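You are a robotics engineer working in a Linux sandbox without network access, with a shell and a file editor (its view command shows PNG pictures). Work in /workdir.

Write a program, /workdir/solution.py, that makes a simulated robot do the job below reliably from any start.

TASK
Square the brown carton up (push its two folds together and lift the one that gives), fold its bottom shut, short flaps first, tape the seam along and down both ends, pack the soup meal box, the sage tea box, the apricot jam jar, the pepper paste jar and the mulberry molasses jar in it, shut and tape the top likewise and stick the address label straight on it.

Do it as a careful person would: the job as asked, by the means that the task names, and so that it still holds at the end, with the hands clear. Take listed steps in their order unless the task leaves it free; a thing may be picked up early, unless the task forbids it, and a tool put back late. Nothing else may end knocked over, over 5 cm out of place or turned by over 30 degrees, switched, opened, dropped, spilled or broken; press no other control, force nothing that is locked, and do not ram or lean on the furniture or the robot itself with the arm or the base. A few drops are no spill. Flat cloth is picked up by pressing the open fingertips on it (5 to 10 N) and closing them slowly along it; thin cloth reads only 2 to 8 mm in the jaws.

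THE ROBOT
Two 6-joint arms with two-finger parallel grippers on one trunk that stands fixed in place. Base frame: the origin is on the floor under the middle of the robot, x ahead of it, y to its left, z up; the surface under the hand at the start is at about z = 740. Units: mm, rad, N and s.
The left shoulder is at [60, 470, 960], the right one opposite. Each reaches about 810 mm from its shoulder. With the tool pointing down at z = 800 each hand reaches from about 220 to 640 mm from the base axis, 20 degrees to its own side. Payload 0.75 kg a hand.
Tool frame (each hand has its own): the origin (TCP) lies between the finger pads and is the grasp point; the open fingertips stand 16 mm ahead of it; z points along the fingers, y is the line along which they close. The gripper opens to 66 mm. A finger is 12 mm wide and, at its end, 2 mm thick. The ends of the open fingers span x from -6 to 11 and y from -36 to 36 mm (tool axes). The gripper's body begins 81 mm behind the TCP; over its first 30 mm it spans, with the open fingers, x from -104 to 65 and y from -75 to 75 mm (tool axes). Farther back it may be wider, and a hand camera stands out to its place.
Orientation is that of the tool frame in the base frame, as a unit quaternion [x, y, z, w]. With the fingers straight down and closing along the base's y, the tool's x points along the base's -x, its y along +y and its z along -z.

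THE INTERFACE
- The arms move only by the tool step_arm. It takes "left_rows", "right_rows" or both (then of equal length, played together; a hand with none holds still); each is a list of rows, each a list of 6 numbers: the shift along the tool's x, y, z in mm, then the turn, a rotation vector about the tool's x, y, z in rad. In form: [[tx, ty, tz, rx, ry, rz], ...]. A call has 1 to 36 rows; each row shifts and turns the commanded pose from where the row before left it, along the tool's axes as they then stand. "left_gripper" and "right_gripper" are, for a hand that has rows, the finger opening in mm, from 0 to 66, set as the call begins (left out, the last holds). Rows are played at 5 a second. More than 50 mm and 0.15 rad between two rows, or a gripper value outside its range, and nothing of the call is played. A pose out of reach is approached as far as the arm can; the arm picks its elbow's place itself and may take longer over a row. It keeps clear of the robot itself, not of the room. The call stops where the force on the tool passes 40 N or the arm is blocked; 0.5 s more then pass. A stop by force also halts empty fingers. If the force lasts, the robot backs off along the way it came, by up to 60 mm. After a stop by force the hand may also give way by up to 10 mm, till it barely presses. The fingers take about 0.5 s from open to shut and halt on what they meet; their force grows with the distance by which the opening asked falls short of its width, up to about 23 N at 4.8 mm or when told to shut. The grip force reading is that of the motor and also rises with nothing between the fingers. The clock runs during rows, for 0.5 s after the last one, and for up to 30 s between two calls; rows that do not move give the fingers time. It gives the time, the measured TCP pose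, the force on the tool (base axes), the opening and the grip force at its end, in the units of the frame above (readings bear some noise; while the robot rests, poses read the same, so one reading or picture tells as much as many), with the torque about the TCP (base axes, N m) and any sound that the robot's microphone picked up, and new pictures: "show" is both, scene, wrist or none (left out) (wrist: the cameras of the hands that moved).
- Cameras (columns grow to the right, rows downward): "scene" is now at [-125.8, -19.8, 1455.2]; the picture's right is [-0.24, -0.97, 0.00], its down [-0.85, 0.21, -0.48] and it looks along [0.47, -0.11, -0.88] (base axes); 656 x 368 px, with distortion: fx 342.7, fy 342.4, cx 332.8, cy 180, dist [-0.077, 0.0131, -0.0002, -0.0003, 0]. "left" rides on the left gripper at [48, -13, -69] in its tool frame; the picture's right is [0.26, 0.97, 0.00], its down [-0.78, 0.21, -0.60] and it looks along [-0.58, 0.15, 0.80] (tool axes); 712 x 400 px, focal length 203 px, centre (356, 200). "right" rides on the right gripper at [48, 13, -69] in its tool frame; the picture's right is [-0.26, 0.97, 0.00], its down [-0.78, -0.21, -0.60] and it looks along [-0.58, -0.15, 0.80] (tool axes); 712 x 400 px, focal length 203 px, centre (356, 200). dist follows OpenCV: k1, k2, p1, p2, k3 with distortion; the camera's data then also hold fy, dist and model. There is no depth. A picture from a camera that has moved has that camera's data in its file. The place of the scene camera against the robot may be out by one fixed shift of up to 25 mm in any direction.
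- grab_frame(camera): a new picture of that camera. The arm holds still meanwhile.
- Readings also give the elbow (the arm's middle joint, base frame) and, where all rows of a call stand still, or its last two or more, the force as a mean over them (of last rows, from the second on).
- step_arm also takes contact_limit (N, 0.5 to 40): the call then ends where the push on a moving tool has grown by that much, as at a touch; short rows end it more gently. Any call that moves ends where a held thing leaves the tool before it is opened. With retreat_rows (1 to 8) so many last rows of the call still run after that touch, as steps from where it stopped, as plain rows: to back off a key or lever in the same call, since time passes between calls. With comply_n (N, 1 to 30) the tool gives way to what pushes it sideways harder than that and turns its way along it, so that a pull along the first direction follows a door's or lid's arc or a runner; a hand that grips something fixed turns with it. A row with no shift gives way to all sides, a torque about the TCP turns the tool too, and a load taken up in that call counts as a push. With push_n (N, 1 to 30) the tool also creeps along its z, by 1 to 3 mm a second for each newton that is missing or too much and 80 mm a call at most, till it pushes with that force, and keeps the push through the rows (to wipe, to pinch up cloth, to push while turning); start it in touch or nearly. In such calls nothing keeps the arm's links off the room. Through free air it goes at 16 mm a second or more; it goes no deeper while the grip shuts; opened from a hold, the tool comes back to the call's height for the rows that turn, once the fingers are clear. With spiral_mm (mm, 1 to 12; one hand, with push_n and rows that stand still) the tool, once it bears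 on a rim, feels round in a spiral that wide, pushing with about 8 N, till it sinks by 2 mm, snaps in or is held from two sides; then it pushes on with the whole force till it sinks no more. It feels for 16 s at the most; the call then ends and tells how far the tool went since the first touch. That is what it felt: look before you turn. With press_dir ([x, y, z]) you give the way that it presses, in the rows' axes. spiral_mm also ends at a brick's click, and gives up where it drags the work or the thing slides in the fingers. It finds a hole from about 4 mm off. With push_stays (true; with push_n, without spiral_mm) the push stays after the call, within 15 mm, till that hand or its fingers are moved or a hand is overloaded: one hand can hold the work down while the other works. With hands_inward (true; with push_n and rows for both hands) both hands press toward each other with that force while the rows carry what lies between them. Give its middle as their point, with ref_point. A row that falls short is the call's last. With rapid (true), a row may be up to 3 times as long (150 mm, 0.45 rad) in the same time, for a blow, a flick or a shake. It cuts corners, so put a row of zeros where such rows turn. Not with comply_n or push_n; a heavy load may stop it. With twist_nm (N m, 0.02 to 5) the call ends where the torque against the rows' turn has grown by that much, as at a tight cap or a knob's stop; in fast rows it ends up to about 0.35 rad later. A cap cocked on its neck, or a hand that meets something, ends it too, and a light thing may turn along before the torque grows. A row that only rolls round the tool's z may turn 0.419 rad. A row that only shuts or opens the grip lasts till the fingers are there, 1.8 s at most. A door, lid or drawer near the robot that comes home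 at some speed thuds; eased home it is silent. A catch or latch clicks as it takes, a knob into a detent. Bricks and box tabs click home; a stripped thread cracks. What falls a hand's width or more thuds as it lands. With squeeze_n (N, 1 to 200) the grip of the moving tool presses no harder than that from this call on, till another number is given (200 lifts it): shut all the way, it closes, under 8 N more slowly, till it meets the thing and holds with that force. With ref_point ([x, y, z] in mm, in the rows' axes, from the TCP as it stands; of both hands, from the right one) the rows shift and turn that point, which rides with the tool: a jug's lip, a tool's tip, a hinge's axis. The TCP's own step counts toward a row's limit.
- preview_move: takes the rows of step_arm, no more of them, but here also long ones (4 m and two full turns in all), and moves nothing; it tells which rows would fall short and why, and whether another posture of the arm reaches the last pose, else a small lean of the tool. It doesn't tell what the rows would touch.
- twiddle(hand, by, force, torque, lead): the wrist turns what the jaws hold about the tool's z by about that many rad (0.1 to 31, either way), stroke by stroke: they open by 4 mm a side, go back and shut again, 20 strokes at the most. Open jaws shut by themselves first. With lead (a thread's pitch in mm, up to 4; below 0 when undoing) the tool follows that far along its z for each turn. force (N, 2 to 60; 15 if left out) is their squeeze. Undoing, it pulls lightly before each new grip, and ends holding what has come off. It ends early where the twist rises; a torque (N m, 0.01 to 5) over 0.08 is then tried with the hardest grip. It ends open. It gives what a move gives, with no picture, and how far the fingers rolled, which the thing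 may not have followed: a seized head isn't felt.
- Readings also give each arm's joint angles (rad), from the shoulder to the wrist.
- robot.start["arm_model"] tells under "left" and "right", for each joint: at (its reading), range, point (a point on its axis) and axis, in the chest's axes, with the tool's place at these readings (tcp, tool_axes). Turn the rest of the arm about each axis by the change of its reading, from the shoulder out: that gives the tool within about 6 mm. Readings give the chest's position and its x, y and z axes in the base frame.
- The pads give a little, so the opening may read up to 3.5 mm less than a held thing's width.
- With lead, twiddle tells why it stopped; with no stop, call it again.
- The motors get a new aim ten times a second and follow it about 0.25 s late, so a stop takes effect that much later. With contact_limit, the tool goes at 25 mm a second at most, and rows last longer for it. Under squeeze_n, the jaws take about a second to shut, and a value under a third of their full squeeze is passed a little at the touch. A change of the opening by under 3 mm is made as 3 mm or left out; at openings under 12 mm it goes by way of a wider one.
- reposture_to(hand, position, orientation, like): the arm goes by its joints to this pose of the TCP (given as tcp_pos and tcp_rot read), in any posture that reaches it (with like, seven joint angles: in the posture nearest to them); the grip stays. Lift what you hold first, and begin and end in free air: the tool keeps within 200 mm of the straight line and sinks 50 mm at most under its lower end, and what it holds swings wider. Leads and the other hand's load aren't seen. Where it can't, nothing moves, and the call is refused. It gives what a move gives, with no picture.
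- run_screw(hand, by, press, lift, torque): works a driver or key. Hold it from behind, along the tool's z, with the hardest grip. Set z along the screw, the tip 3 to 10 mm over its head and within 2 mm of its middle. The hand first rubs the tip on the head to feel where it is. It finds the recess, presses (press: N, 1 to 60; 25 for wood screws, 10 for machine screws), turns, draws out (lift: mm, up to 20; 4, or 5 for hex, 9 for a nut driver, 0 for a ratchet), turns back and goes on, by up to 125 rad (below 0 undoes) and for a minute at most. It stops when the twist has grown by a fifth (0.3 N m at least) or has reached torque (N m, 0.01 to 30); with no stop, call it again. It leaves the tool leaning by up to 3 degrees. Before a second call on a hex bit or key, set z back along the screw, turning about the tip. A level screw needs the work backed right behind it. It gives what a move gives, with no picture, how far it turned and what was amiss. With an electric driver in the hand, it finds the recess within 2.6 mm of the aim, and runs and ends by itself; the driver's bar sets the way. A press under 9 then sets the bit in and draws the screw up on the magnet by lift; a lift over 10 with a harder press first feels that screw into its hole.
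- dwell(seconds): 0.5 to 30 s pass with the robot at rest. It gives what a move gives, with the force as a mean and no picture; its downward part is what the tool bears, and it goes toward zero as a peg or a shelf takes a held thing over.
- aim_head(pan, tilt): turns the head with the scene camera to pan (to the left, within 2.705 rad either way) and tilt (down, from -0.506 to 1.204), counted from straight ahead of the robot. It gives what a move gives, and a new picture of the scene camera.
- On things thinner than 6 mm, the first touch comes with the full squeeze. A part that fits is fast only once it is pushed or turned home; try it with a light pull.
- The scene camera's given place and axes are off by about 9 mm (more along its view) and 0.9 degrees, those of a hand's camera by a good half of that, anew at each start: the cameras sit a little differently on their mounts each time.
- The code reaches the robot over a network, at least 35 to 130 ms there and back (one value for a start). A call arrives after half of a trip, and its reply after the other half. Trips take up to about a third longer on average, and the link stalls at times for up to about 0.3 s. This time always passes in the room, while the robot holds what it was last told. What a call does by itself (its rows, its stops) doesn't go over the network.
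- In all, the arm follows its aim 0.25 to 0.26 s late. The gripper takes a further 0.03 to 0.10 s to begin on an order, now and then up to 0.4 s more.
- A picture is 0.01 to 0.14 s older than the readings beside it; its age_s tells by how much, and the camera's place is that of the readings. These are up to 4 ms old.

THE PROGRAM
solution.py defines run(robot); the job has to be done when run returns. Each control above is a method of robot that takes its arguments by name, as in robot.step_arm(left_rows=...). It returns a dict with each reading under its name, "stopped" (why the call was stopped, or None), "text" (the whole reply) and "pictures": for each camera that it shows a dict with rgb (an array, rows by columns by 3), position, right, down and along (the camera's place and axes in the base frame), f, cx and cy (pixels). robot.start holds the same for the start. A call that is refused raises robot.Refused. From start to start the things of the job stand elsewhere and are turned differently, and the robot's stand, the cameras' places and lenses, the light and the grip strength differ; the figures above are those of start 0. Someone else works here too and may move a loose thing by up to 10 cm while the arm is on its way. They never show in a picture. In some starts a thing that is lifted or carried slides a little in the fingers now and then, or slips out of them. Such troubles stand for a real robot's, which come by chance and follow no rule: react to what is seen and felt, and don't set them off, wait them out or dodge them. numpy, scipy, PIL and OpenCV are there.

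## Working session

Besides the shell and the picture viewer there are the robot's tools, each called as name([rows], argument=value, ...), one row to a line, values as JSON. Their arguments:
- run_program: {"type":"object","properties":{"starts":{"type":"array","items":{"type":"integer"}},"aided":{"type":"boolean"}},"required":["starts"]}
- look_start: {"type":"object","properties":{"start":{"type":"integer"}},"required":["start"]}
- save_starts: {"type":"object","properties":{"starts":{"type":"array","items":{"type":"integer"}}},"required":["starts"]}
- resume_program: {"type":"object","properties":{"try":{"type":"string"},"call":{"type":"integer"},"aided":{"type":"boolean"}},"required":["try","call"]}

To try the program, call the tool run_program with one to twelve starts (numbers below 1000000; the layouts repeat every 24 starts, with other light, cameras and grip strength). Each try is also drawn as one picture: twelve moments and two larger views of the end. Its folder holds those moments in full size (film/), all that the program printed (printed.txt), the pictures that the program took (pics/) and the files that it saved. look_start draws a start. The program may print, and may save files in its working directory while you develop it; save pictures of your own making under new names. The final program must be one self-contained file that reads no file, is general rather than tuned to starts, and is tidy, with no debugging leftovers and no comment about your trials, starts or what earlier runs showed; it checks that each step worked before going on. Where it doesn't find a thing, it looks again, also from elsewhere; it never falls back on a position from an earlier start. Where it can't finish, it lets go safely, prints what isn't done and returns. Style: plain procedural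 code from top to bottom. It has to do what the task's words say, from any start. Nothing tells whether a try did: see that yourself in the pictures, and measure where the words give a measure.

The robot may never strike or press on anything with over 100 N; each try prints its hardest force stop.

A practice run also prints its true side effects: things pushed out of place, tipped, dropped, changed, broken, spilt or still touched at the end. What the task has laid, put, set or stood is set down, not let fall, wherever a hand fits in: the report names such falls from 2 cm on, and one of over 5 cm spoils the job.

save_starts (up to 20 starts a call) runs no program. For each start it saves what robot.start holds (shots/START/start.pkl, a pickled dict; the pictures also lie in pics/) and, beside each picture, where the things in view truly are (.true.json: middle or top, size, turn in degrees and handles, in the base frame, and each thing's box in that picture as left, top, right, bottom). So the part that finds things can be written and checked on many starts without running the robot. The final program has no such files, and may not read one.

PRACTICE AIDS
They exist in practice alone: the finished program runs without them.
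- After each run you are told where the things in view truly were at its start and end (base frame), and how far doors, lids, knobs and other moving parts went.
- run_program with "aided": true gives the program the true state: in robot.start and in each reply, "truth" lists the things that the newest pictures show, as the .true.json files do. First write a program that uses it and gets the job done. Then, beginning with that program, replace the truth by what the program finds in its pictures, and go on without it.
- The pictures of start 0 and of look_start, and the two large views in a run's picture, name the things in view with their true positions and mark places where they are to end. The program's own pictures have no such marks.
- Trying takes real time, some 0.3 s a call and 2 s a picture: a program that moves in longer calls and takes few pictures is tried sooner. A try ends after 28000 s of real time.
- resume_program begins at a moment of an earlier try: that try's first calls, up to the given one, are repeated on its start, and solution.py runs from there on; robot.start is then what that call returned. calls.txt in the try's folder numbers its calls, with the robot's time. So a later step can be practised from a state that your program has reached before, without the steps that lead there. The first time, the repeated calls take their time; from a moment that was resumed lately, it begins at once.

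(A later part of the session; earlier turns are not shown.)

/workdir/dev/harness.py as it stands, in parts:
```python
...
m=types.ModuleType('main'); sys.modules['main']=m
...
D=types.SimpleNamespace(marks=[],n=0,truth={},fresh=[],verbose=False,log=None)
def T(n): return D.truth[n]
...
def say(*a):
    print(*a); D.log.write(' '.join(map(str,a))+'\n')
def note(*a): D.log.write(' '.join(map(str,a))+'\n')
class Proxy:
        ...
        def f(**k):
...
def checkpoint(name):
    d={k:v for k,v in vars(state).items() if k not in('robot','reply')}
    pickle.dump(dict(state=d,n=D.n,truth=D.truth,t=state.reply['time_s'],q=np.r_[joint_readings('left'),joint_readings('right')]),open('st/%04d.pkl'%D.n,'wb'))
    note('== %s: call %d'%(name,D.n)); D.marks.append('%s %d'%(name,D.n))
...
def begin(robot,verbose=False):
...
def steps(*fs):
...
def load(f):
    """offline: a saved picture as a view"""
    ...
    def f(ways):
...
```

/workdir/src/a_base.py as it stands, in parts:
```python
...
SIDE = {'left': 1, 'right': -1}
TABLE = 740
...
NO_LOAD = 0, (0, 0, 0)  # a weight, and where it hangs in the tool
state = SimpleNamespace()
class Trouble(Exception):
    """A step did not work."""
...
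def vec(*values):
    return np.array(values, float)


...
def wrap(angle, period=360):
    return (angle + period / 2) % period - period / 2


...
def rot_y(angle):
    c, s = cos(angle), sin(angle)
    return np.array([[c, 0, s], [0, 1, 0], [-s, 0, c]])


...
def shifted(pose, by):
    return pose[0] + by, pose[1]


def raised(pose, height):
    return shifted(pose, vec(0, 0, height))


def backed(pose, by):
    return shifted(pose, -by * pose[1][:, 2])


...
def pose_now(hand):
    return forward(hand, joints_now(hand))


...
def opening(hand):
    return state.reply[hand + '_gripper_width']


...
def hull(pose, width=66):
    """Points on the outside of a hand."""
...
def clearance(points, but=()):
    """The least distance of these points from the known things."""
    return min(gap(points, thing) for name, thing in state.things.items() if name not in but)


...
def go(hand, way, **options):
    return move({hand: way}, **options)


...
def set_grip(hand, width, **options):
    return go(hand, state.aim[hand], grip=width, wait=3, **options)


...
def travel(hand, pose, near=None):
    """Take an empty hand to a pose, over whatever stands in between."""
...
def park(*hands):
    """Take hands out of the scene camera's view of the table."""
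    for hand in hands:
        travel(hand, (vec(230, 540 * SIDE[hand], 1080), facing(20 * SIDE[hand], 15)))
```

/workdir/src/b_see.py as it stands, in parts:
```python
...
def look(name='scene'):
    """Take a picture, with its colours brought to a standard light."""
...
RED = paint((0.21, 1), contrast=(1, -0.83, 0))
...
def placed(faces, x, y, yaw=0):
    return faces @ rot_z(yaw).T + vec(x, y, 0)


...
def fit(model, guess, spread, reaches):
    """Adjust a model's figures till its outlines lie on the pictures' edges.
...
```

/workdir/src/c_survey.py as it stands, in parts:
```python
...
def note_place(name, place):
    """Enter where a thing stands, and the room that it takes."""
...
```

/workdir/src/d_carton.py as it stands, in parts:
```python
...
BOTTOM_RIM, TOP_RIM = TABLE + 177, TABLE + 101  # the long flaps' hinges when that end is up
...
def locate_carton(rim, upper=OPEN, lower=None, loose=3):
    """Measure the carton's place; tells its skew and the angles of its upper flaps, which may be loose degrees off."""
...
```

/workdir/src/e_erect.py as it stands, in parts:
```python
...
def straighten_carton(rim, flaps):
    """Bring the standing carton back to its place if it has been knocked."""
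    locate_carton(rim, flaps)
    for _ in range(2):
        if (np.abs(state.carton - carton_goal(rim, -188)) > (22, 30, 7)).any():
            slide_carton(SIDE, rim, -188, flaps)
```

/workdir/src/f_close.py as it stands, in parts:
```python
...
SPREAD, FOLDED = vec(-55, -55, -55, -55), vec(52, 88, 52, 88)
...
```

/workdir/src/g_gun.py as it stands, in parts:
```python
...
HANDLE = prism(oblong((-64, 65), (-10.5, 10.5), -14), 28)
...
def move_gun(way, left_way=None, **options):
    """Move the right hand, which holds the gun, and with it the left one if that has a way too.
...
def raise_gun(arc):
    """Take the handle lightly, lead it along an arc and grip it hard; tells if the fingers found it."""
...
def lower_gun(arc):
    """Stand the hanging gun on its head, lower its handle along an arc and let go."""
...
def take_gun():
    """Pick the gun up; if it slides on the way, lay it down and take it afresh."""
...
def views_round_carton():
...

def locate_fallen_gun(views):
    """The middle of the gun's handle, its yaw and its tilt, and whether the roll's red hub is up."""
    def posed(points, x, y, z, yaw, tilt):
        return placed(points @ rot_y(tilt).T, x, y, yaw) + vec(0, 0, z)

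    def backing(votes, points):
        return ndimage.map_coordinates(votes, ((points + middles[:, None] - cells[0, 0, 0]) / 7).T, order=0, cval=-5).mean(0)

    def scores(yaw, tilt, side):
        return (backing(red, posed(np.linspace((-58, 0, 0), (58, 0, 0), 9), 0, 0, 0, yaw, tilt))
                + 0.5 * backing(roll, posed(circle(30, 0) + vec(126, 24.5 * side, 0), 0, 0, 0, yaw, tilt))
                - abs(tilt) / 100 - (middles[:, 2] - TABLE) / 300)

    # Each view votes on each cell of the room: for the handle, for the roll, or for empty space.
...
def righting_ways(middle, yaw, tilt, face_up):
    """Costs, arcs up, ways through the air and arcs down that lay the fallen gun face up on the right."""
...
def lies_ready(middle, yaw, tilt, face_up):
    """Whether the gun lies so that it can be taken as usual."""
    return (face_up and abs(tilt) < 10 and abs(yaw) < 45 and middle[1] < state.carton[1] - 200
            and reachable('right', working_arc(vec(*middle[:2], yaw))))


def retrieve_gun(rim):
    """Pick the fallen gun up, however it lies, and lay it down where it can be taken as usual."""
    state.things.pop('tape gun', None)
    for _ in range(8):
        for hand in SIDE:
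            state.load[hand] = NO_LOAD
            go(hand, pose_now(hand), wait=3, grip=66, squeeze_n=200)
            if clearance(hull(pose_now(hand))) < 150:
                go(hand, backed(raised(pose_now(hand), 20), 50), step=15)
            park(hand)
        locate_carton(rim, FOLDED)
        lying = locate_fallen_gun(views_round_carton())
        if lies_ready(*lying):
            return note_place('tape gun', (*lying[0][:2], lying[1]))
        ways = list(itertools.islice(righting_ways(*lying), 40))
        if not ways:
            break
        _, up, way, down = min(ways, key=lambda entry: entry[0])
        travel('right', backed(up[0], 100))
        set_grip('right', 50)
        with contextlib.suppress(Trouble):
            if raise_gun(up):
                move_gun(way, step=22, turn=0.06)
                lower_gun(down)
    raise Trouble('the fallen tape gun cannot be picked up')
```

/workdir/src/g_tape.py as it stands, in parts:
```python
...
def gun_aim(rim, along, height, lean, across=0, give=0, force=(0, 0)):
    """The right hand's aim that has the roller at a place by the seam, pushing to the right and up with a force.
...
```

View /workdir/tmp/m.png

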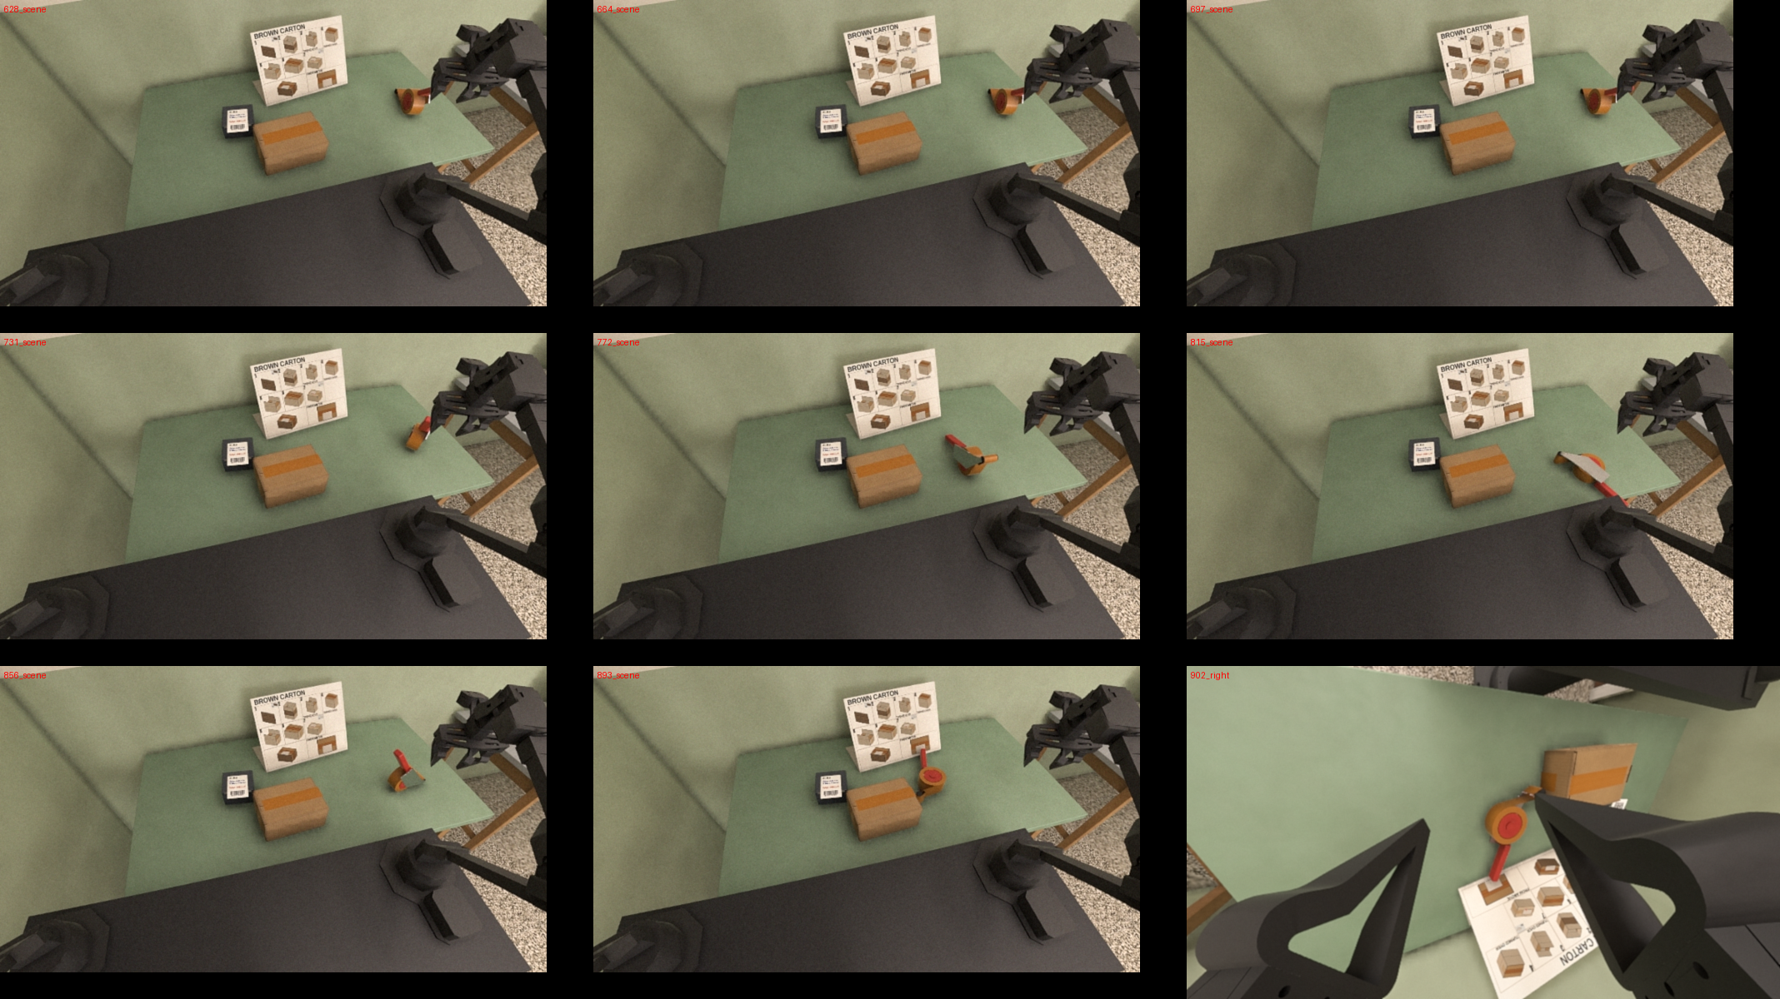

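```bash
cd /workdir; cat src/a_base.py
```

```text
"""Square up a flat carton, tape its bottom, pack it, tape its top and label it.

Units are mm and N; angles are in degrees, except for joints and rows. A pose is a pair of
position and rotation matrix in the base frame. The joint readings are calibrated against the
cameras first, and all poses in this file are true poses.
"""
import contextlib
import itertools
import re
from types import SimpleNamespace

import cv2
import numpy as np
from scipy import ndimage
from scipy.spatial.transform import Rotation

SIDE = {'left': 1, 'right': -1}
TABLE = 740

UPPER_ARM, FOREARM, HAND, CRANK = 305.9, 300.0, 199.7, 0.1974
JOINT_RANGE = np.array([[-3.054, 3.054], [-1.815, 1.222], [0.035, 3.106],
                        [-3.054, 3.054], [-1.832, 2.199], [-3.054, 3.054]])
STIFFNESS = np.array([85, 230, 190, 45, 120, 20.0])  # N m per rad
# How far the joints sag for each metre of the wrist's and the tool's lever, and how far they trail unloaded (rad).
WRIST_SAG = np.array([0, 0.0354, 0.0246, 0, 0, 0])
TOOL_SAG = np.array([0, 0.0106, 0.0026, 0.044, 0.033, 0])
PLAY = np.array([0.005, 0.0032, 0.0055, 0.0031, 0.0021, 0.0069])
TIP = 0, 0, 16
NO_LOAD = 0, (0, 0, 0)  # a weight, and where it hangs in the tool

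state = SimpleNamespace()


class Trouble(Exception):
    """A step did not work."""


# ---------------------------------------------------------------- geometry

def vec(*values):
    return np.array(values, float)


def unit(v):
    return v / np.linalg.norm(v, axis=-1, keepdims=True)


def sin(angle):
    return np.sin(np.radians(angle))


def cos(angle):
    return np.cos(np.radians(angle))


def heading(v):
    return np.degrees(np.arctan2(v[1], v[0]))


def wrap(angle, period=360):
    return (angle + period / 2) % period - period / 2


def rot_x(angle):
    c, s = cos(angle), sin(angle)
    return np.array([[1, 0, 0], [0, c, -s], [0, s, c]])


def rot_y(angle):
    c, s = cos(angle), sin(angle)
    return np.array([[c, 0, s], [0, 1, 0], [-s, 0, c]])


def rot_z(angle):
    c, s = cos(angle), sin(angle)
    return np.array([[c, -s, 0], [s, c, 0], [0, 0, 1]])


def turn_of(matrix):
    return Rotation.from_matrix(matrix).as_rotvec()


def matrix_of(turn):
    return Rotation.from_rotvec(turn).as_matrix()


def facing(yaw, pitch=0, roll=0):
    """Tool axes whose fingers lean from straight down toward yaw; unrolled, the camera is below."""
    return rot_z(yaw) @ rot_y(180 - pitch) @ rot_z(roll)


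def tip_at(point, axes, tip=TIP):
    """The pose that has the fingertips, or another place of the tool, at a point."""
    return point - axes @ tip, axes


def shifted(pose, by):
    return pose[0] + by, pose[1]


def raised(pose, height):
    return shifted(pose, vec(0, 0, height))


def backed(pose, by):
    return shifted(pose, -by * pose[1][:, 2])


def between(a, b, part):
    return a[0] + part * (b[0] - a[0]), a[1] @ matrix_of(part * turn_of(a[1].T @ b[1]))


# ---------------------------------------------------------------- the arms

def shoulder(hand):
    return vec(60, 470 * SIDE[hand], 960)


def forward(hand, joints):
    """The tool's pose at these joint angles."""
    q = np.degrees(joints + vec(0, CRANK, -CRANK, 0, 0, 0))
    mirror = -SIDE[hand]
    upper = rot_z(mirror * q[0]) @ rot_y(q[1])
    fore = upper @ rot_y(q[2])
    axes = fore @ rot_z(mirror * q[3]) @ rot_y(q[4]) @ rot_z(mirror * q[5])
    return shoulder(hand) + UPPER_ARM * upper[:, 2] + FOREARM * fore[:, 2] + HAND * axes[:, 2], axes


def inverse(hand, pose, near=None):
    """Joint angles for a pose, with the wrist's posture nearest to near; None if well out of reach."""
    wrist = pose[0] - HAND * pose[1][:, 2] - shoulder(hand)
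    reach = np.linalg.norm(wrist)
    if not 60 < reach < UPPER_ARM + FOREARM + 14:
        return None
    pan, tilt = np.arctan2(wrist[1], wrist[0]), np.arccos(wrist[2] / reach)
    reach = min(reach, UPPER_ARM + FOREARM - 1.5)
    tilt -= np.arccos((UPPER_ARM ** 2 + reach ** 2 - FOREARM ** 2) / (2 * UPPER_ARM * reach))
    bend = np.arccos((reach ** 2 - UPPER_ARM ** 2 - FOREARM ** 2) / (2 * UPPER_ARM * FOREARM))
    m = (rot_z(np.degrees(pan)) @ rot_y(np.degrees(tilt + bend))).T @ pose[1]
    a, b, c = np.arctan2(m[1, 2], m[0, 2]), np.arccos(np.clip(m[2, 2], -1, 1)), np.arctan2(m[2, 1], -m[2, 0])
    mirror = vec(-1, 1, 1, -1, 1, -1) if hand == 'left' else 1
    plain = vec(pan, tilt - CRANK, bend + CRANK, a, b, c) * mirror
    flipped = wrap(vec(pan, tilt - CRANK, bend + CRANK, a + np.pi, -b, c + np.pi), 2 * np.pi) * mirror
    if near is None or np.abs(plain - near).sum() < np.abs(flipped - near).sum():
        return plain
    return flipped


def joint_room(joints):
    """How far the nearest joint is from its stop."""
    if joints is None:
        return -1
    return min((joints - JOINT_RANGE[:, 0]).min(), (JOINT_RANGE[:, 1] - joints).min())


def reachable(hand, poses, near=None, room=0.1):
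    """Whether the arm can follow these poses without a jump and with something to spare."""
    for k, pose in enumerate(poses):
        joints = inverse(hand, pose, near)
        if joints is None or joint_room(joints - state.errors[hand][:6]) < room or joints[2] < 0.35 + room:
            return False
        if k and np.abs(joints - near).max() > 1:
            return False
        near = joints
    return True


def joint_readings(hand):
    return np.delete(state.reply[hand + '_joint angles'], 2)


def joints_now(hand):
    return joint_readings(hand) + state.errors[hand][:6]


def pose_now(hand):
    return forward(hand, joints_now(hand))


def pose_reading(hand):
    return vec(*state.reply[hand + '_tcp_pos']), Rotation.from_quat(state.reply[hand + '_tcp_rot']).as_matrix()


def opening(hand):
    return state.reply[hand + '_gripper_width']


def levers(hand, joints, *points):
    """How points that ride with the tool move with each joint, in m per rad."""
    def places(trial):
        position, axes = forward(hand, trial)
        return position + np.array(points) @ axes.T

    return (np.array([places(joints + 1e-5 * axis) for axis in np.eye(6)]) - places(joints)).swapaxes(0, 1) / 1e-2


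def pressing(hand, pose, force, point=TIP):
    """The aim under which the soft arm, standing at pose, exerts a force at a point of the tool."""
    joints = inverse(hand, pose, joints_now(hand))
    if joints is None:
        raise Trouble(f'a place is out of the {hand} arm\'s reach')
    return forward(hand, joints + levers(hand, joints, point)[0] @ force / STIFFNESS)


def order_for(hand, joints, senses):
    """The joint readings to ask for so that the joints, turning in these senses, get to these true angles."""
    tool, wrist, load = levers(hand, joints, (0, 0, 0), (0, 0, -HAND), state.load[hand][1])[..., 2]
    sag = -(TOOL_SAG * tool + WRIST_SAG * wrist + state.load[hand][0] * load / STIFFNESS)
    return joints - state.errors[hand][:6] + state.trim[hand] - sag + senses * (PLAY + 0.45 * np.abs(sag))


# ---------------------------------------------------------------- keeping clear

def hull(pose, width=66):
    """Points on the outside of a hand."""
    half = width / 2
    points = [(x * (6 + 24 * t), y * (half + 3 + 29 * t), 16 - 82 * t)
              for t in np.linspace(0, 1, 5) for x in (-1, 0, 1) for y in (-1, 1)]
    points += itertools.product((-22, 22), range(-75, 76, 25), (-81, -110))
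    points += [(x, y, z) for x, z in ((45, -66), (68, -78), (72, -105)) for y in (-35, 0, 35)]
    points += itertools.product((-60, -104), (-15, 15), (-86, -125))
    points += itertools.product((-40, 40), (-40, 40), (-150, -200, -240))
    return pose[0] + np.array(points) @ pose[1].T


def block(middle, yaw, half, top):
    """An upright block on the table."""
    return SimpleNamespace(middle=vec(*middle[:2], 0), yaw=yaw, half=vec(*half), top=top)


def beside(points, thing):
    """How far points lie from a block, seen from above."""
    return (np.abs((points - thing.middle) @ rot_z(thing.yaw))[..., :2] - thing.half).max(-1)


def gap(points, thing):
    return np.maximum(beside(points, thing), points[:, 2] - thing.top).min()


def clearance(points, but=()):
    """The least distance of these points from the known things."""
    return min(gap(points, thing) for name, thing in state.things.items() if name not in but)


# ---------------------------------------------------------------- moving

def call(control, **arguments):
    reply = getattr(state.robot, control)(**arguments)
    if 'time_s' in reply:
        state.reply = reply
        state.sounds += ' '.join(re.findall(r'heard: (.*)', reply['text'])) + ' '
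    return reply


def lay_out(ways, step, turn):
    """Cut the ways of both hands into poses that lie one row apart."""
    paths = {hand: [state.aim[hand]] for hand in ways}
    for ends in zip(*ways.values()):
        legs = [(paths[hand][-1], end) for hand, end in zip(ways, ends)]
        rows = max(max(np.linalg.norm(b[0] - a[0]) / step, np.linalg.norm(turn_of(a[1].T @ b[1])) / turn)
                   for a, b in legs)
        for hand, (a, b) in zip(ways, legs):
            paths[hand] += [between(a, b, part) for part in np.linspace(0, 1, int(rows) + 2)[1:]]
    return paths


def orders_for(hand, path):
    """For each pose of a path: the pose to ask for, and the senses in which the joints turn there."""
    joints, orders = inverse(hand, path[0], joints_now(hand)), [(state.order[hand], state.senses[hand])]
    for pose in path[1:]:
        before, joints = joints, inverse(hand, pose, joints)
        if joints is None or joint_room(joints - state.errors[hand][:6]) < 0.02:
            raise Trouble(f'a place is out of the {hand} arm\'s reach')
        senses = np.clip(orders[-1][1] + (joints - (joints if before is None else before)) / 0.002, -1, 1)
        orders.append((forward(hand, order_for(hand, joints, senses)), senses))
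    return orders


def move(ways, step=30, turn=0.09, wait=0, grip=None, **options):
    """Move hands through poses ({hand: pose or list of poses}); tells why it stopped, if it did."""
    ways = {hand: [way] if isinstance(way, tuple) else list(way) for hand, way in ways.items()}
    paths = {hand: path + path[-1:] * wait for hand, path in lay_out(ways, step, turn).items()}
    orders = {hand: orders_for(hand, path) for hand, path in paths.items()}
    rows = {hand: np.array([np.r_[a[1].T @ (b[0] - a[0]), turn_of(a[1].T @ b[1])]
                            for (a, _), (b, _) in itertools.pairwise(orders[hand])]) for hand in ways}
    if (np.linalg.norm(np.vstack(list(rows.values())).reshape(-1, 2, 3), axis=2) > (49, 0.148)).any():
        if step < 2:
            raise Trouble('a way leads through a kink of the arm')
        return move(ways, step / 2, turn / 2, wait, grip, **options)
    for hand in ways if grip is not None else ():
        options[hand + '_gripper'] = grip
    count = len(next(iter(paths.values()))) - 1
    for first in range(0, count, 36):
        last = min(first + 36, count)
        options.update({hand + '_rows': rows[hand][first:last].tolist() for hand in ways})
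        leads = {hand: state.order[hand][0] - pose_reading(hand)[0] for hand in ways}
        reply = call('step_arm', **options)
        for hand in ways:
            state.aim[hand], (state.order[hand], state.senses[hand]) = paths[hand][last], orders[hand][last]
            if reply['stopped']:
                note_stop(hand, orders[hand][first:last + 1], leads[hand], reply)
        if reply['stopped']:
            if 'left the tool' not in reply['stopped'] or any(state.load[hand][0] for hand in ways):
                return reply['stopped']
            # A flap has slipped from between empty fingers: go on with the rest of the way.
            done = min(count, first + int(re.search(r'in row (\d+)', reply['text']).group(1)) + 1)
            return move({hand: path[done:] for hand, path in paths.items()}, step * 1.01, turn * 1.01)
    return None


def note_stop(hand, orders, lead, reply):
    """Work out where the robot's command, which began a call with this lead on the tool, lies after a stop."""
    state.aim[hand], state.order[hand] = pose_now(hand), forward(hand, order_for(hand, joints_now(hand), 0))
    row = re.search(r'in row (\d+)', reply['text'])
    if row:
        k = min(int(row.group(1)), len(orders) - 1)
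        (a, _), (b, state.senses[hand]) = orders[k - 1], orders[k]
        if 'on the row\'s line' in reply['text']:
            along = b[0] - a[0]
            state.order[hand] = between(a, b, (pose_reading(hand)[0] + lead - a[0]) @ along / max(along @ along, 1e-6))


def go(hand, way, **options):
    return move({hand: way}, **options)


def nudge(hand, by, **options):
    return go(hand, shifted(state.aim[hand], vec(*by)), **options)


def set_grip(hand, width, **options):
    return go(hand, state.aim[hand], grip=width, wait=3, **options)


def touch_down(hand, pose, force=6):
    """Lower a hand onto what lies under it at about this pose; tells how much higher that was."""
    go(hand, raised(pose, 22), step=15)
    settle(hand)
    go(hand, raised(pose, 12), step=4)
    if not go(hand, raised(pose, -25), step=3, contact_limit=force):
        raise Trouble(f'the {hand} hand found nothing to bear on')
    return pose_now(hand)[0][2] - pose[0][2]


def settle(hand, within=2):
    """In free air, work off what the arm still lags behind its aim."""
    for _ in range(3):
        if np.abs(state.aim[hand][0] - pose_now(hand)[0]).max() < within:
            break
        short = inverse(hand, state.aim[hand], joints_now(hand)) - joints_now(hand)
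        state.trim[hand] = state.trim[hand] + np.clip(short, -0.02, 0.02) * (short * state.senses[hand] > 0)
        state.senses[hand] = np.where(np.abs(short) > 0.002, np.sign(short), state.senses[hand])
        go(hand, state.aim[hand], wait=1)


def swing(hand, joints, halvings=3):
    """Go to these joint angles, all joints together."""
    state.trim[hand] = np.zeros(6)
    senses = np.sign(joints - joints_now(hand))
    order = np.clip(order_for(hand, joints, senses), *JOINT_RANGE.T)
    position, axes = forward(hand, order)
    try:
        call('reposture_to', hand=hand, position=position.tolist(), like=np.insert(order, 2, 0).tolist(),
             orientation=Rotation.from_matrix(axes).as_quat().tolist())
        state.aim[hand], state.order[hand], state.senses[hand] = forward(hand, joints), (position, axes), senses
    except state.robot.Refused:
        if halvings:
            swing(hand, (joints_now(hand) + joints) / 2, halvings - 1)
            swing(hand, joints, halvings - 1)
        elif go(hand, forward(hand, joints), step=10):
            raise Trouble(f'the {hand} arm finds no way') from None


def travel(hand, pose, near=None):
    """Take an empty hand to a pose, over whatever stands in between."""
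    start, end = joints_now(hand), inverse(hand, pose, near)
    if end is None or joint_room(end - state.errors[hand][:6]) < 0.01:
        raise Trouble(f'a place is out of the {hand} arm\'s reach')
    wanted = min(30, *(clearance(hull(forward(hand, joints))) - 5 for joints in (start, end)))
    routes = [[start, end]]
    for lift in (0.15, 0.3, 0.5, 0.7):
        up = vec(0, -lift, 0, 0, 0, 0)
        routes += [[start, (start + end) / 2 + up, end], [start, start + up, end + up, end]]

    def room(route):
        return min(clearance(hull(forward(hand, a + part * (b - a))))
                   for a, b in itertools.pairwise(route) for part in np.linspace(0, 1, 16))

    route = next((route for route in routes if room(route) >= wanted), None) or max(routes, key=room)
    for joints in route[1:]:
        swing(hand, joints)


def park(*hands):
    """Take hands out of the scene camera's view of the table."""
    for hand in hands:
        travel(hand, (vec(230, 540 * SIDE[hand], 1080), facing(20 * SIDE[hand], 15)))
```

```bash
cd /workdir; grep -n "" runs/202_start126/calls.txt | sed -n '296,320p' | cut -c1-230; echo; awk 'NR>=600' runs/202_start127/calls.txt | grep -v -E "reposture|grab_frame" | cut -c1-200 | head -120; cat src/g_tape.py | sed -n '1,400p' | grep -n "def tape" -A48 | tail -70
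```

```text
296:296 590.5 s dwell
297:297 590.6 s grab_frame
298:298 593.5 s reposture_to
299:299 595.7 s reposture_to
300:300 596.8 s dwell
301:301 596.9 s grab_frame
302:302 600.1 s reposture_to
303:303 601.2 s dwell
304:304 601.3 s grab_frame
305:305 604.1 s reposture_to
306:306 614.6 s reposture_to
307:307 616.2 s step_arm
308:308 617.4 s step_arm
309:309 620.0 s step_arm
310:310 623.0 s step_arm
311:311 624.6 s step_arm
312:312 626.4 s step_arm
313:313 627.8 s step_arm
314:314 628.7 s reposture_to
315:315 630.1 s step_arm
316:316 632.1 s step_arm
317:317 633.5 s step_arm

600 1244.2 s dwell
604 1260.7 s step_arm
605 1261.9 s step_arm
606 1262.9 s step_arm
607 1263.8 s step_arm
608 1264.8 s step_arm
609 1267.8 s step_arm
610 1270.6 s step_arm
611 1272.2 s step_arm
612 1273.8 s step_arm
613 1275.1 s step_arm
615 1277.3 s step_arm
620 1283.0 s dwell
623 1285.7 s dwell
626 1288.7 s dwell
629 1293.2 s dwell
633 1299.4 s dwell
636 1303.8 s dwell
640 1319.7 s step_arm
641 1321.0 s step_arm
642 1323.2 s step_arm
643 1326.0 s step_arm
644 1327.4 s step_arm
645 1329.0 s step_arm
646 1330.4 s step_arm
648 1332.6 s step_arm
653 1338.2 s dwell
656 1340.8 s dwell
659 1343.8 s dwell
662 1348.4 s dwell
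666 1354.6 s dwell
669 1359.0 s dwell
673 1375.6 s step_arm
674 1376.8 s step_arm
675 1377.7 s step_arm
676 1378.7 s step_arm
677 1381.8 s step_arm
678 1384.5 s step_arm
679 1386.8 s step_arm
680 1388.2 s step_arm
682 1390.6 s step_arm
687 1396.2 s dwell
690 1398.8 s dwell
693 1401.8 s dwell
696 1406.4 s dwell
700 1412.6 s dwell
703 1417.0 s dwell
707 1432.8 s step_arm
708 1434.2 s step_arm
709 1435.2 s step_arm
710 1436.1 s step_arm
711 1438.6 s step_arm
712 1441.9 s step_arm
713 1446.3 s step_arm
714 1447.7 s step_arm
715 1455.5 s step_arm
716 1460.2 s step_arm
717 1461.0 s step_arm
718 1469.0 s step_arm
719 1470.4 s step_arm
721 1472.6 s step_arm
722 1474.2 s step_arm
727 1480.6 s dwell
730 1483.2 s dwell
733 1486.2 s dwell
736 1490.8 s dwell
740 1497.1 s dwell
743 1501.5 s dwell
747 1514.9 s step_arm
748 1516.3 s step_arm
749 1519.4 s step_arm
750 1521.7 s step_arm
751 1529.7 s step_arm
752 1530.8 s step_arm
753 1532.2 s step_arm
754 1536.8 s step_arm
755 1537.6 s step_arm
756 1545.9 s step_arm
757 1547.5 s step_arm
758 1550.6 s step_arm
759 1552.2 s step_arm
760 1553.8 s step_arm
761 1555.2 s step_arm
763 1557.4 s step_arm
764 1559.0 s step_arm
769 1564.3 s dwell
772 1567.0 s dwell
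775 1570.0 s dwell
778 1574.6 s dwell
782 1580.8 s dwell
785 1585.1 s dwell
789 1601.0 s step_arm
790 1602.2 s step_arm
791 1604.3 s step_arm
792 1608.5 s step_arm
793 1616.3 s step_arm
794 1617.3 s step_arm
795 1618.7 s step_arm
796 1626.5 s step_arm
797 1634.3 s step_arm
798 1635.4 s step_arm
799 1636.1 s step_arm
800 1642.7 s step_arm
801 1644.1 s step_arm
803 1646.3 s step_arm
804 1647.9 s step_arm
809 1654.2 s dwell
812 1656.9 s dwell
815 1659.9 s dwell
818 1664.5 s dwell
822 1670.7 s dwell
825 1675.1 s dwell
829 1689.9 s step_arm
830 1691.2 s step_arm
831 1693.5 s step_arm
832 1697.0 s step_arm
833 1701.4 s step_arm
834 1702.8 s step_arm
835 1710.6 s step_arm
836 1711.6 s step_arm
58:def tape_seam(rim):
59-    """Roll the tape up the left end, along the seam and down the right end, and cut it there."""
60-    _, angles = locate_carton(rim, FOLDED)
61-    hold = hold_shut(rim, angles[NEAR])
62-    locate_carton(rim, vec(90, 90, angles[FAR], 90))
63-    lead_gun(rim, hold, (150, 110, 30, 25), (-100, 100, 35, 25), (-150, 70, 35, 10), (-150, 0, 22), step=22)
64-    for across, push in ((-3, 5.5), (-9, 7), (3, 7)):
65-        line_up(rim, hold, angles[FAR], (-142, -42, 11))
66-        if 'rip' in lead_gun(rim, hold, (-138, -42, 10, across), *[(-125, -42, 8, across, 6, (push, 0))] * 4,
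67-                             (-125, -4, 12, across, 6, (5.5, 0)), (-138, 0, 16, across, 2)):
68-            break
69-    line_up(rim, hold, angles[FAR], (-134, 35, 22, 10), (-130, 76, 26, 22))
70-    lead_gun(rim, hold, (-98, 76, 26, 22), *((-98, 14 + 76 * cos(a), 26, 76 - 76 * sin(a)) for a in (52, 65, 78, 90)))
71-    lead_gun(rim, hold, (-98, 15, 26, -2, 5, (0, -7)))
72-    lead_gun(rim, hold, (0, 15, 26, -4, 6, (1.5, -7)), (104, 15, 44, -7, 6, (1.5, -7)))
73-    middle = hold_pose(rim, radius=90, off=9)
74-    go('left', [raised(hold, 12), raised(middle, 12), middle], step=8)
75-    hold, depth = middle, -50 if rim == BOTTOM_RIM else -46
76-    lead_gun(rim, hold, (104, 15, 44, -7, 6, (0, -7)))
77-    lead_gun(rim, hold, (108, 20, 48, -7, 2), (142, 14, 55, -7))
78-    for across in (-7, -13, -1):
79-        line_up(rim, hold, 90, (142, -13, 55))
80-        if 'rip' in lead_gun(rim, hold, (138, -13, 55, across), *[(125, -13, 55, across, -6, (-5.5, 0))] * 2,
81-                             *((125, height, 55, across, -6, (-7, 0)) for height in (-35, depth))):
82-            break
83-        lead_gun(rim, hold, (142, depth, 55))
84-    for lean in (47, 42, 38, 34, 30, 26):
85-        if lead_gun(rim, hold, (125, depth, lean, across, -6, (-6, 0))).strip().endswith('snap'):
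86-            break
87-    lead_gun(rim, hold, (150, depth, lean, across, -3), (200, 80, 25), step=15)
88-    lift_off(hold)
89-
90-
91-def end_view(hand, rim):
92-    """A picture of the end wall on a hand's side."""
93-    s = SIDE[hand]
94-    target = placed(vec(0, 113 * s, rim - 30), *state.carton)
95-    poses = [looking(hand, target + vec(x, y * s, z), target, vec(0, -s, 1))
96-             for z in (110, 150, 200) for y in (150, 120) for x in (-30, -70)]
97-    travel(hand, next((pose for pose in poses if reachable(hand, [pose]) and clearance(hull(pose)) > 15), poses[-1]))
98-    set_grip(hand, 66)
99-    view = look(hand)
100-    park(hand)
101-    return view
102-
103-
104-def is_taped(rim):
105-    """Whether the cameras see tape all along the seam and down both ends."""
106-    def covers(view, start, end):
--
118:def tape(rim):
119-    """Tape the carton's upper end and lay the gun back."""
120-    taped = False
121-    for _ in range(6):
122-        try:
123-            straighten_carton(rim, FOLDED)
124-            take_gun()
125-            if not taped:
126-                tape_seam(rim)
127-            put_gun_back()
128-            if is_taped(rim):
129-                return straighten_carton(rim, FOLDED)
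130-            taped = False
131-        except Dropped:
132-            retrieve_gun(rim)
133-            taped = is_taped(rim)
134-    raise Trouble('the tape does not stick')
```

```bash
cd /workdir; grep -n "def fit" -A62 src/b_see.py; grep -n "def look(" -A22 src/b_see.py; cat tmp/edge.py; cat tmp/drop3.py; cat src/z_run.py; cat mk
```

```text
211:def fit(model, guess, spread, reaches):
212-    """Adjust a model's figures till its outlines lie on the pictures' edges.
213-
214-    model(figures) gives a list of (view, faces, colour); spread tells how far each figure may be from
215-    its guess. The result is the figures and the share of the outlines in sight that lies on an edge.
216-    """
217-    figures, spread = vec(*guess), vec(*spread)
218-    for reach in reaches:
219-        edges = [find_edges(*part, reach) for part in model(figures)]
220-
221-        def misses(trial):
222-            return np.concatenate([((project(view, edge.blends @ faces.reshape(-1, 3)) - edge.pixels) * edge.outward).sum(1)
223-                                   for (view, faces, _), edge in zip(model(trial), edges)])
224-
225-        for _ in range(2):
226-            miss = misses(figures)
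227-            slopes = np.array([misses(figures + 1e-3 * step) - miss for step in np.diag(spread)]) * 1e3
228-            weighted = slopes / (1 + (4 * miss / reach) ** 2) / max(1, 0.2 * reach) ** 2
229-            figures = figures - spread * np.linalg.solve(weighted @ slopes.T + np.eye(len(spread)),
230-                                                         weighted @ miss + (figures - guess) / spread)
231-    return figures, (np.abs(misses(figures)) < 0.6 * reach).sum() / max(12, sum(edge.in_sight for edge in edges))
22:def look(name='scene'):
23-    """Take a picture, with its colours brought to a standard light."""
24-    if name != 'scene':
25-        call('dwell', seconds=0.5)
26-    data = call('grab_frame', camera=name)['pictures'][name]
27-    view = camera(SimpleNamespace(
28-        name=name, rgb=cv2.GaussianBlur(np.float32(data['rgb']), (0, 0), 0.7),
29-        joints=None if name == 'scene' else joint_readings(name),
30-        position=vec(*data['position']), axes=np.column_stack([data['right'], data['down'], data['along']]),
31-        focal=vec(data['f'], data.get('fy', data['f'])), centre=vec(data['cx'], data['cy']),
32-        lens=data.get('dist', (0, 0))[:2]))
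33-    if name not in state.gains:
34-        state.gains[name] = np.float32(TABLE_COLOUR / table_colour(view))
35-    view.shot.rgb *= state.gains[name]
36-    restore_red(view.shot.rgb)
37-    return view
38-
39-
40-def restore_red(rgb):
41-    """Strong light burns the red out of pale things: give it back to what is much brighter than the table round it."""
42-    table, total = np.float32(shows(rgb, GREEN)), rgb.sum(-1)
43-    weight, light = (cv2.GaussianBlur(layer, (0, 0), 30) for layer in (table * total ** 2, table * total ** 3))
44-    glare = np.clip((total * (weight + 1) / (light + 400) - 1.17) / 0.08, 0, 1)
import sys; sys.path.insert(0,'/workdir/dev')
from harness import *
_w=m.working_arc; D.k=[(26,0,0),(0,32,0)]
_r=m.raise_gun
def rg(arc):
    if D.k:
        arc=_w(state.places['tape gun'],SEAT+D.k[0]) if D.k[0][0] else [shifted(p,-22*vec(cos(a),0,-sin(a))) for p,a in zip(arc,np.linspace(0,95,20))]
        D.k.pop(0)
    return _r(arc)
m.raise_gun=rg
_m=m.measure_gun
def mg(*a):
    r=_m(*a); say('seat',state.gun.round(),r,gun_say()); return r
m.measure_gun=mg
_l=m.lower_gun
def lg(arc):
    _l(arc); look(); t=T('red tape gun'); say('laid',vec(*t['handles'][0]),t['yaw'],t['tilt'],'home',state.gun_home.round(),state.sounds.split())
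m.lower_gun=lg
def run(robot):
    begin(robot)
    steps(take_gun,put_gun_back)
import sys; sys.path.insert(0,'/workdir/dev')
from harness import *
R=BOTTOM_RIM
def gs():
    t=T('red tape gun'); return 'gun truly %s yaw %d tilt %d'%(vec(*t['handles'][0]),t['yaw'],t['tilt'])
_l=m.locate_fallen_gun
def l(v):
    r=_l(v); say('  seen',r[0].round(),round(wrap(r[1])),round(r[2]),r[3],gs(),'carton',state.carton.round()); return r
m.locate_fallen_gun=l
def once(*stage):
    take_gun()
    move_gun([gun_aim(R,*s) for s in ((200,110,25),stage)],step=15)
    say('release',stage,'call',D.n); set_grip('right',66); set_grip('right',0); checkpoint('dropped')
    retrieve_gun(R); straighten_carton(R,FOLDED); say('  recovered',state.carton.round())
def run(robot):
    begin(robot)
    steps((once,200,-60,40),(once,175,30,55),(once,230,40,10)); say(*D.marks); look()


# ---------------------------------------------------------------- the job

def start_up(robot):
    state.robot, state.reply, state.places, state.gains = robot, robot.start, {}, {}
    state.sounds = ''
    state.things = {'unknown': block((450, 0), 0, (250, 900), TABLE + 80), 'stand': block((100, 0), 0, (100, 700), 835)}
    state.errors = {'scene': np.zeros(7), 'left': np.zeros(12), 'right': np.zeros(12)}
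    state.aim, state.order, state.senses, state.trim, state.load = {}, {}, {}, {}, {}
    for hand in SIDE:
        state.aim[hand], state.order[hand], state.load[hand] = pose_now(hand), pose_reading(hand), NO_LOAD
        state.senses[hand], state.trim[hand] = np.zeros(6), np.zeros(6)


def get_ready():
    park('left', 'right')
    call('aim_head', pan=-0.25, tilt=0.93)


def stand_bottom_up():
    stand_up(BOTTOM_RIM, max(345, state.table_front + 92), -198)


def stand_top_up():
    stand_up(TOP_RIM, np.clip(state.table_front + 90, 348, 366), PACKING_Y)


def let_go():
    """Put down what the hands hold and take them clear."""
    for hand in SIDE:
        with contextlib.suppress(Trouble, state.robot.Refused):
            if state.load[hand][0] == GUN_WEIGHT:
                go(hand, raised(pose_now(hand), np.clip(1150 - pose_now(hand)[0][2], 0, 120)), step=15)
                put_gun_back()
        with contextlib.suppress(Trouble, state.robot.Refused):
            if state.load[hand][0]:
                go(hand, raised(pose_now(hand), TABLE + 20 - pose_now(hand)[0][2]), step=5, contact_limit=8)
        state.load[hand] = NO_LOAD
        call('step_arm', **{hand + '_rows': [[0] * 6] * 3 + [[0, 0, -20, 0, 0, 0]] * 4, hand + '_gripper': 66})


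# What a step is there for, the step, and its arguments.
JOB = [
    ('find the things', get_ready), ('find the things', calibrate), ('find the things', survey),
    ('make room for the carton', clear_goods),
    ('square the carton up', square_up), ('square the carton up', stand_bottom_up),
    ('fold the bottom shut', fold_shut, BOTTOM_RIM), ('tape the bottom', tape, BOTTOM_RIM),
    ('turn the carton over', turn_over), ('turn the carton over', stand_top_up), ('spread the top flaps', spread_flaps),
    *((f'pack the {name}', pack, name) for name in GOODS),
    ('shut the top', slide_carton, ['left'], TOP_RIM, -180, SPREAD), ('shut the top', fold_shut, TOP_RIM),
    ('tape the top', tape, TOP_RIM), ('stick the label on', stick_label)]


def run(robot):
    start_up(robot)
    for done, (_, step, *arguments) in enumerate(JOB):
        try:
            step(*arguments)
        except Exception as trouble:  # whatever it is, the hands must let go safely
            let_go()
            print(f'Stopped: {trouble}. Not done:', ', '.join(dict.fromkeys(aim for aim, *_ in JOB[done:])) + '.')
            return
    print('The carton is taped at both ends, packed and labelled.')
#!/bin/bash
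python3 -c "import sys; sys.path.insert(0,'dev'); import harness; open('solution.py','w').write(harness.build())"; cp solution.py tmp/solution_v$1.py; python3 dev/lint.py; python3 -m py_compile solution.py; date
```

```bash
cd /workdir; python3 - <<'E'
p='src/g_gun.py'; s=open(p).read()
s=s.replace('''def locate_fallen_gun(views):
    """The middle of the gun's handle, its yaw and its tilt, and whether the roll's red hub is up."""
    def posed(points, x, y, z, yaw, tilt):
        return placed(points @ rot_y(tilt).T, x, y, yaw) + vec(0, 0, z)

''','''def posed(points, x, y, z, yaw, tilt):
    """Where points of the gun are when it lies so."""
    return placed(points @ rot_y(tilt).T, x, y, yaw) + vec(0, 0, z)


def locate_fallen_gun(views):
    """The middle of the gun's handle, its yaw and its tilt, and whether the roll's red hub is up."""
''')
old=s[s.index('def retrieve_gun(rim):'):]
new='''def centre_on_handle(arc, middle, yaw, tilt):
    """Look at the fallen gun's handle from close by; the result is the arc, shifted sideways to meet it."""
    view, across = look('right'), arc[0][1][:, 1]
    (aside,), share = fit(lambda f: [(view, posed(HANDLE, *middle + f[0] * across, yaw, tilt), RED)], [0], [10], (24, 14, 9))
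    note('      aside %.1f %.2f' % (aside, share))
    return [shifted(pose, np.clip(aside, -20, 20) * across) for pose in arc] if share > 0.3 else arc


def retrieve_gun(rim):
    """Pick the fallen gun up, however it lies, and lay it down where it can be taken as usual."""
    state.things.pop('tape gun', None)
    misses = 0
    for _ in range(16):
        for hand in SIDE:
            state.load[hand] = NO_LOAD
            with contextlib.suppress(Trouble):
                go(hand, pose_now(hand), wait=3, grip=66, squeeze_n=200)
                if clearance(hull(pose_now(hand))) < 150:
                    go(hand, backed(raised(pose_now(hand), 20), 50), step=15)
            park(hand)
        locate_carton(rim, FOLDED)
        lying = locate_fallen_gun(views_round_carton())
        if lies_ready(*lying):
            return note_place('tape gun', (*lying[0][:2], lying[1]))
        ways = sorted(itertools.islice(righting_ways(*lying), 40), key=lambda entry: entry[0])
        if not ways:
            break
        # Each miss in a row leads to another way of taking hold.
        _, up, way, down = ways[5 * misses % len(ways)]
        misses += 1
        travel('right', backed(up[0], 100))
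        set_grip('right', 66)
        up = centre_on_handle(up, *lying[:3])
        if clearance(hull(up[0])) < 10 or hull(up[0])[:, 2].min() < TABLE + 3:
            set_grip('right', 50)
        with contextlib.suppress(Trouble):
            if raise_gun(up):
                misses = 0
                move_gun(way, step=22, turn=0.06)
                lower_gun(down)
    raise Trouble('the fallen tape gun cannot be picked up')
'''
s=s.replace(old,new); open(p,'w').write(s)
E
grep -n "posed" src/*.py | cut -c1-90; grep -n "def adopt" -A22 dev/harness.py; grep -n "def begin" -A22 dev/harness.py; ls runs | grep -E "^(17[4-9]|18[0-9]|19[0-9])" | tr '\n' ' '; grep -l "release" runs/1[7-9]*/printed.txt | while read f; do echo $f; grep -E "release|seen|recovered" $f | cut -c1-150; done | tail -60
```

```text
src/g_gun.py:173:def posed(points, x, y, z, yaw, tilt):
src/g_gun.py:184:        return (backing(red, posed(np.linspace((-58, 0, 0), (58, 0, 0), 9
src/g_gun.py:185:                + 0.5 * backing(roll, posed(circle(30, 0) + vec(126, 24.5
src/g_gun.py:199:    pose, share = fit(lambda f: [(view, posed(HANDLE, *f), RED) for view 
src/g_gun.py:201:    hub = posed(circle(14, 25)[None] + vec(126, 25, 0), *pose)
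src/g_gun.py:256:    (aside,), share = fit(lambda f: [(view, posed(HANDLE, *middle + f[0] 
166:def adopt(robot,f,n):
167-    """begin from a moment with no checkpoint, with the state of checkpoint f"""
168-    os.makedirs('im',exist_ok=True); os.makedirs('st',exist_ok=True); D.log=open('log.txt','w',buffering=1)
169-    m.start_up(Proxy(robot)); s=pickle.load(open(f,'rb')); vars(state).update(s['state']); D.n=n; D.truth=s['truth']
170-    for h in SIDE: state.aim[h]=pose_now(h); state.order[h]=forward(h,order_for(h,joints_now(h),0))
56:def begin(robot,verbose=False):
57-    os.makedirs('im',exist_ok=True); os.makedirs('st',exist_ok=True); D.log=open('log.txt','w',buffering=1); D.verbose=verbose
58-    m.start_up(Proxy(robot)); D.n=0
59-    D.truth={t['name']:t for t in robot.start.get('truth') or []}
60-    if robot.start['time_s']>0:
61-        q=np.r_[joint_readings('left'),joint_readings('right')]
62-        for f in sorted(glob.glob('/workdir/runs/*/st/*.pkl'),reverse=True):
63-            if int(f.split('/')[3][:3])<79: continue
64-            s=pickle.load(open(f,'rb'))
65-            if abs(s['t']-robot.start['time_s'])<4 and ('_'+START(robot)+'/') in f and np.abs(s['q']-q).max()<0.06 and s.get('start',START(robot))==START(robot):
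66-                vars(state).update(s['state']); D.n=s['n']; D.truth=s['truth']
67-                L=[l.split() for l in open(f.split('/st/')[0]+'/calls.txt') if l[0].isdigit()]
68-                D.n=int(min(L,key=lambda l:abs(float(l[1])-robot.start['time_s'])+0.001*abs(int(l[0])-s['n']))[0]); return
69-        raise SystemExit('no checkpoint %s %s %s'%(robot.start['time_s'],q.round(2).tolist(),os.getcwd()))
70-def steps(*fs):
71-    for f in fs:
72-        f,*a=f if isinstance(f,tuple) else (f,)
73-        t=time.process_time()
74-        try: f(*a)
75-        except Exception as e:
76-            say('FAILED',f.__name__,repr(e),[(x.name,x.lineno) for x in traceback.extract_tb(e.__traceback__)][1:]); checkpoint('failed'); look(); return False
77-        checkpoint(f.__name__)
78-    return True
174_start12 174_start14 174_start16 175_start14 176_start14 176_start38 176_start40 177_start14 177_start38 178_start16 179_start18 179_start19 179_start20 179_start21 179_start22 179_start23 180_start22 181_start60 181_start61 181_start62 181_start63 181_start64 181_start65 181_start66 181_start67 181_start68 181_start69 181_start70 181_start71 182_start64 183_start64 184_start64 185_start100 185_start101 185_start102 185_start103 185_start104 185_start105 185_start106 185_start107 185_start96 185_start97 185_start98 185_start99 186_start107 187_start103 188_start16 189_start16 190_start16 191_start16 192_start16 193_start16 194_start84 194_start85 194_start86 194_start87 194_start88 194_start89 194_start90 194_start91 194_start92 194_start93 194_start94 194_start95 195_start86 195_start94 196_start94 197_start94 198_start94 199_start94 runs/189_start16/printed.txt
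release (200, -60, 40) call 278
  seen [ 219. -295.  760.] 9 -5 False gun truly [ 229. -294.  757.] yaw 8 tilt 174 carton [ 349. -113.    0.]
  seen [ 309. -478.  772.] -33 2 True gun truly [ 302. -475.  769.] yaw -33 tilt 0 carton [ 345. -106.   -0.]
  recovered [ 347. -187.    0.]
release (175, 30, 55) call 374
  seen [ 299. -149.  782.] -90 -28 False gun truly [ 304. -145.  772.] yaw -85 tilt 90 carton [328.  34. -21.]
  seen [ 300. -149.  783.] -94 -31 False gun truly [ 304. -145.  772.] yaw -85 tilt 90 carton [329.  34. -21.]
  seen [ 300. -148.  781.] -91 -28 False gun truly [ 304. -145.  772.] yaw -85 tilt 90 carton [329.  34. -21.]
  seen [ 303. -148.  776.] -78 -24 False gun truly [ 305. -145.  772.] yaw -85 tilt 90 carton [329.  34. -21.]
  seen [ 351. -474.  771.] 111 -1 True gun truly [ 350. -480.  769.] yaw 110 tilt 0 carton [329.  34. -21.]
  seen [ 304. -528.  773.] 0 0 True gun truly [ 295. -528.  769.] yaw -1 tilt 0 carton [329.  34. -21.]
  recovered [ 249. -187.    0.]
release (230, 40, 10) call 623
  seen [ 178. -278.  891.] -30 50 False gun truly [ 157. -266.  868.] yaw -37 tilt 136 carton [ 243. -132.    1.]
  seen [ 171. -264.  834.] -31 -36 False gun truly [ 175. -262.  855.] yaw -30 tilt 147 carton [ 245. -127.    2.]
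```

```bash
cd /workdir; cat > solution.py <<'E'
import sys; sys.path.insert(0,'/workdir/dev')
from harness import *
R=BOTTOM_RIM
def gs():
    t=T('red tape gun'); return 'gun truly %s yaw %d tilt %d'%(vec(*t['handles'][0]),t['yaw'],t['tilt'])
_l=m.locate_fallen_gun
def l(v):
    r=_l(v); say('  seen',r[0].round(),round(wrap(r[1])),round(r[2]),r[3],gs(),'carton',state.carton.round()); return r
m.locate_fallen_gun=l
_c=m.centre_on_handle
def c(arc,middle,yaw,tilt):
    r=_c(arc,middle,yaw,tilt); a=arc[0][1][:,1]
    say('    aside %.1f truly %.1f'%((r[0][0]-arc[0][0])@a,(vec(*T('red tape gun')['handles'][0])-middle)@a),'z',arc[0][0].round(),arc[0][1][:,2].round(2)); return r
m.centre_on_handle=c
_r=m.raise_gun
def rg(arc):
    w=opening('right')
    try: r=_r(arc)
    except Trouble as e: say('    raise',w,e); raise
    say('    raise',w,r,opening('right')); return r
m.raise_gun=rg
def once(*stage):
    take_gun()
    move_gun([gun_aim(R,*s) for s in ((200,110,25),stage)],step=15)
    say('release',stage,'call',D.n); set_grip('right',66); set_grip('right',0); checkpoint('dropped')
    retrieve_gun(R); straighten_carton(R,FOLDED); say('  recovered',state.carton.round())
def run(robot):
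    begin(robot)
    steps((once,200,-60,40),(once,175,30,55)); say(*D.marks); look()
E
```

```text
(no output)
```

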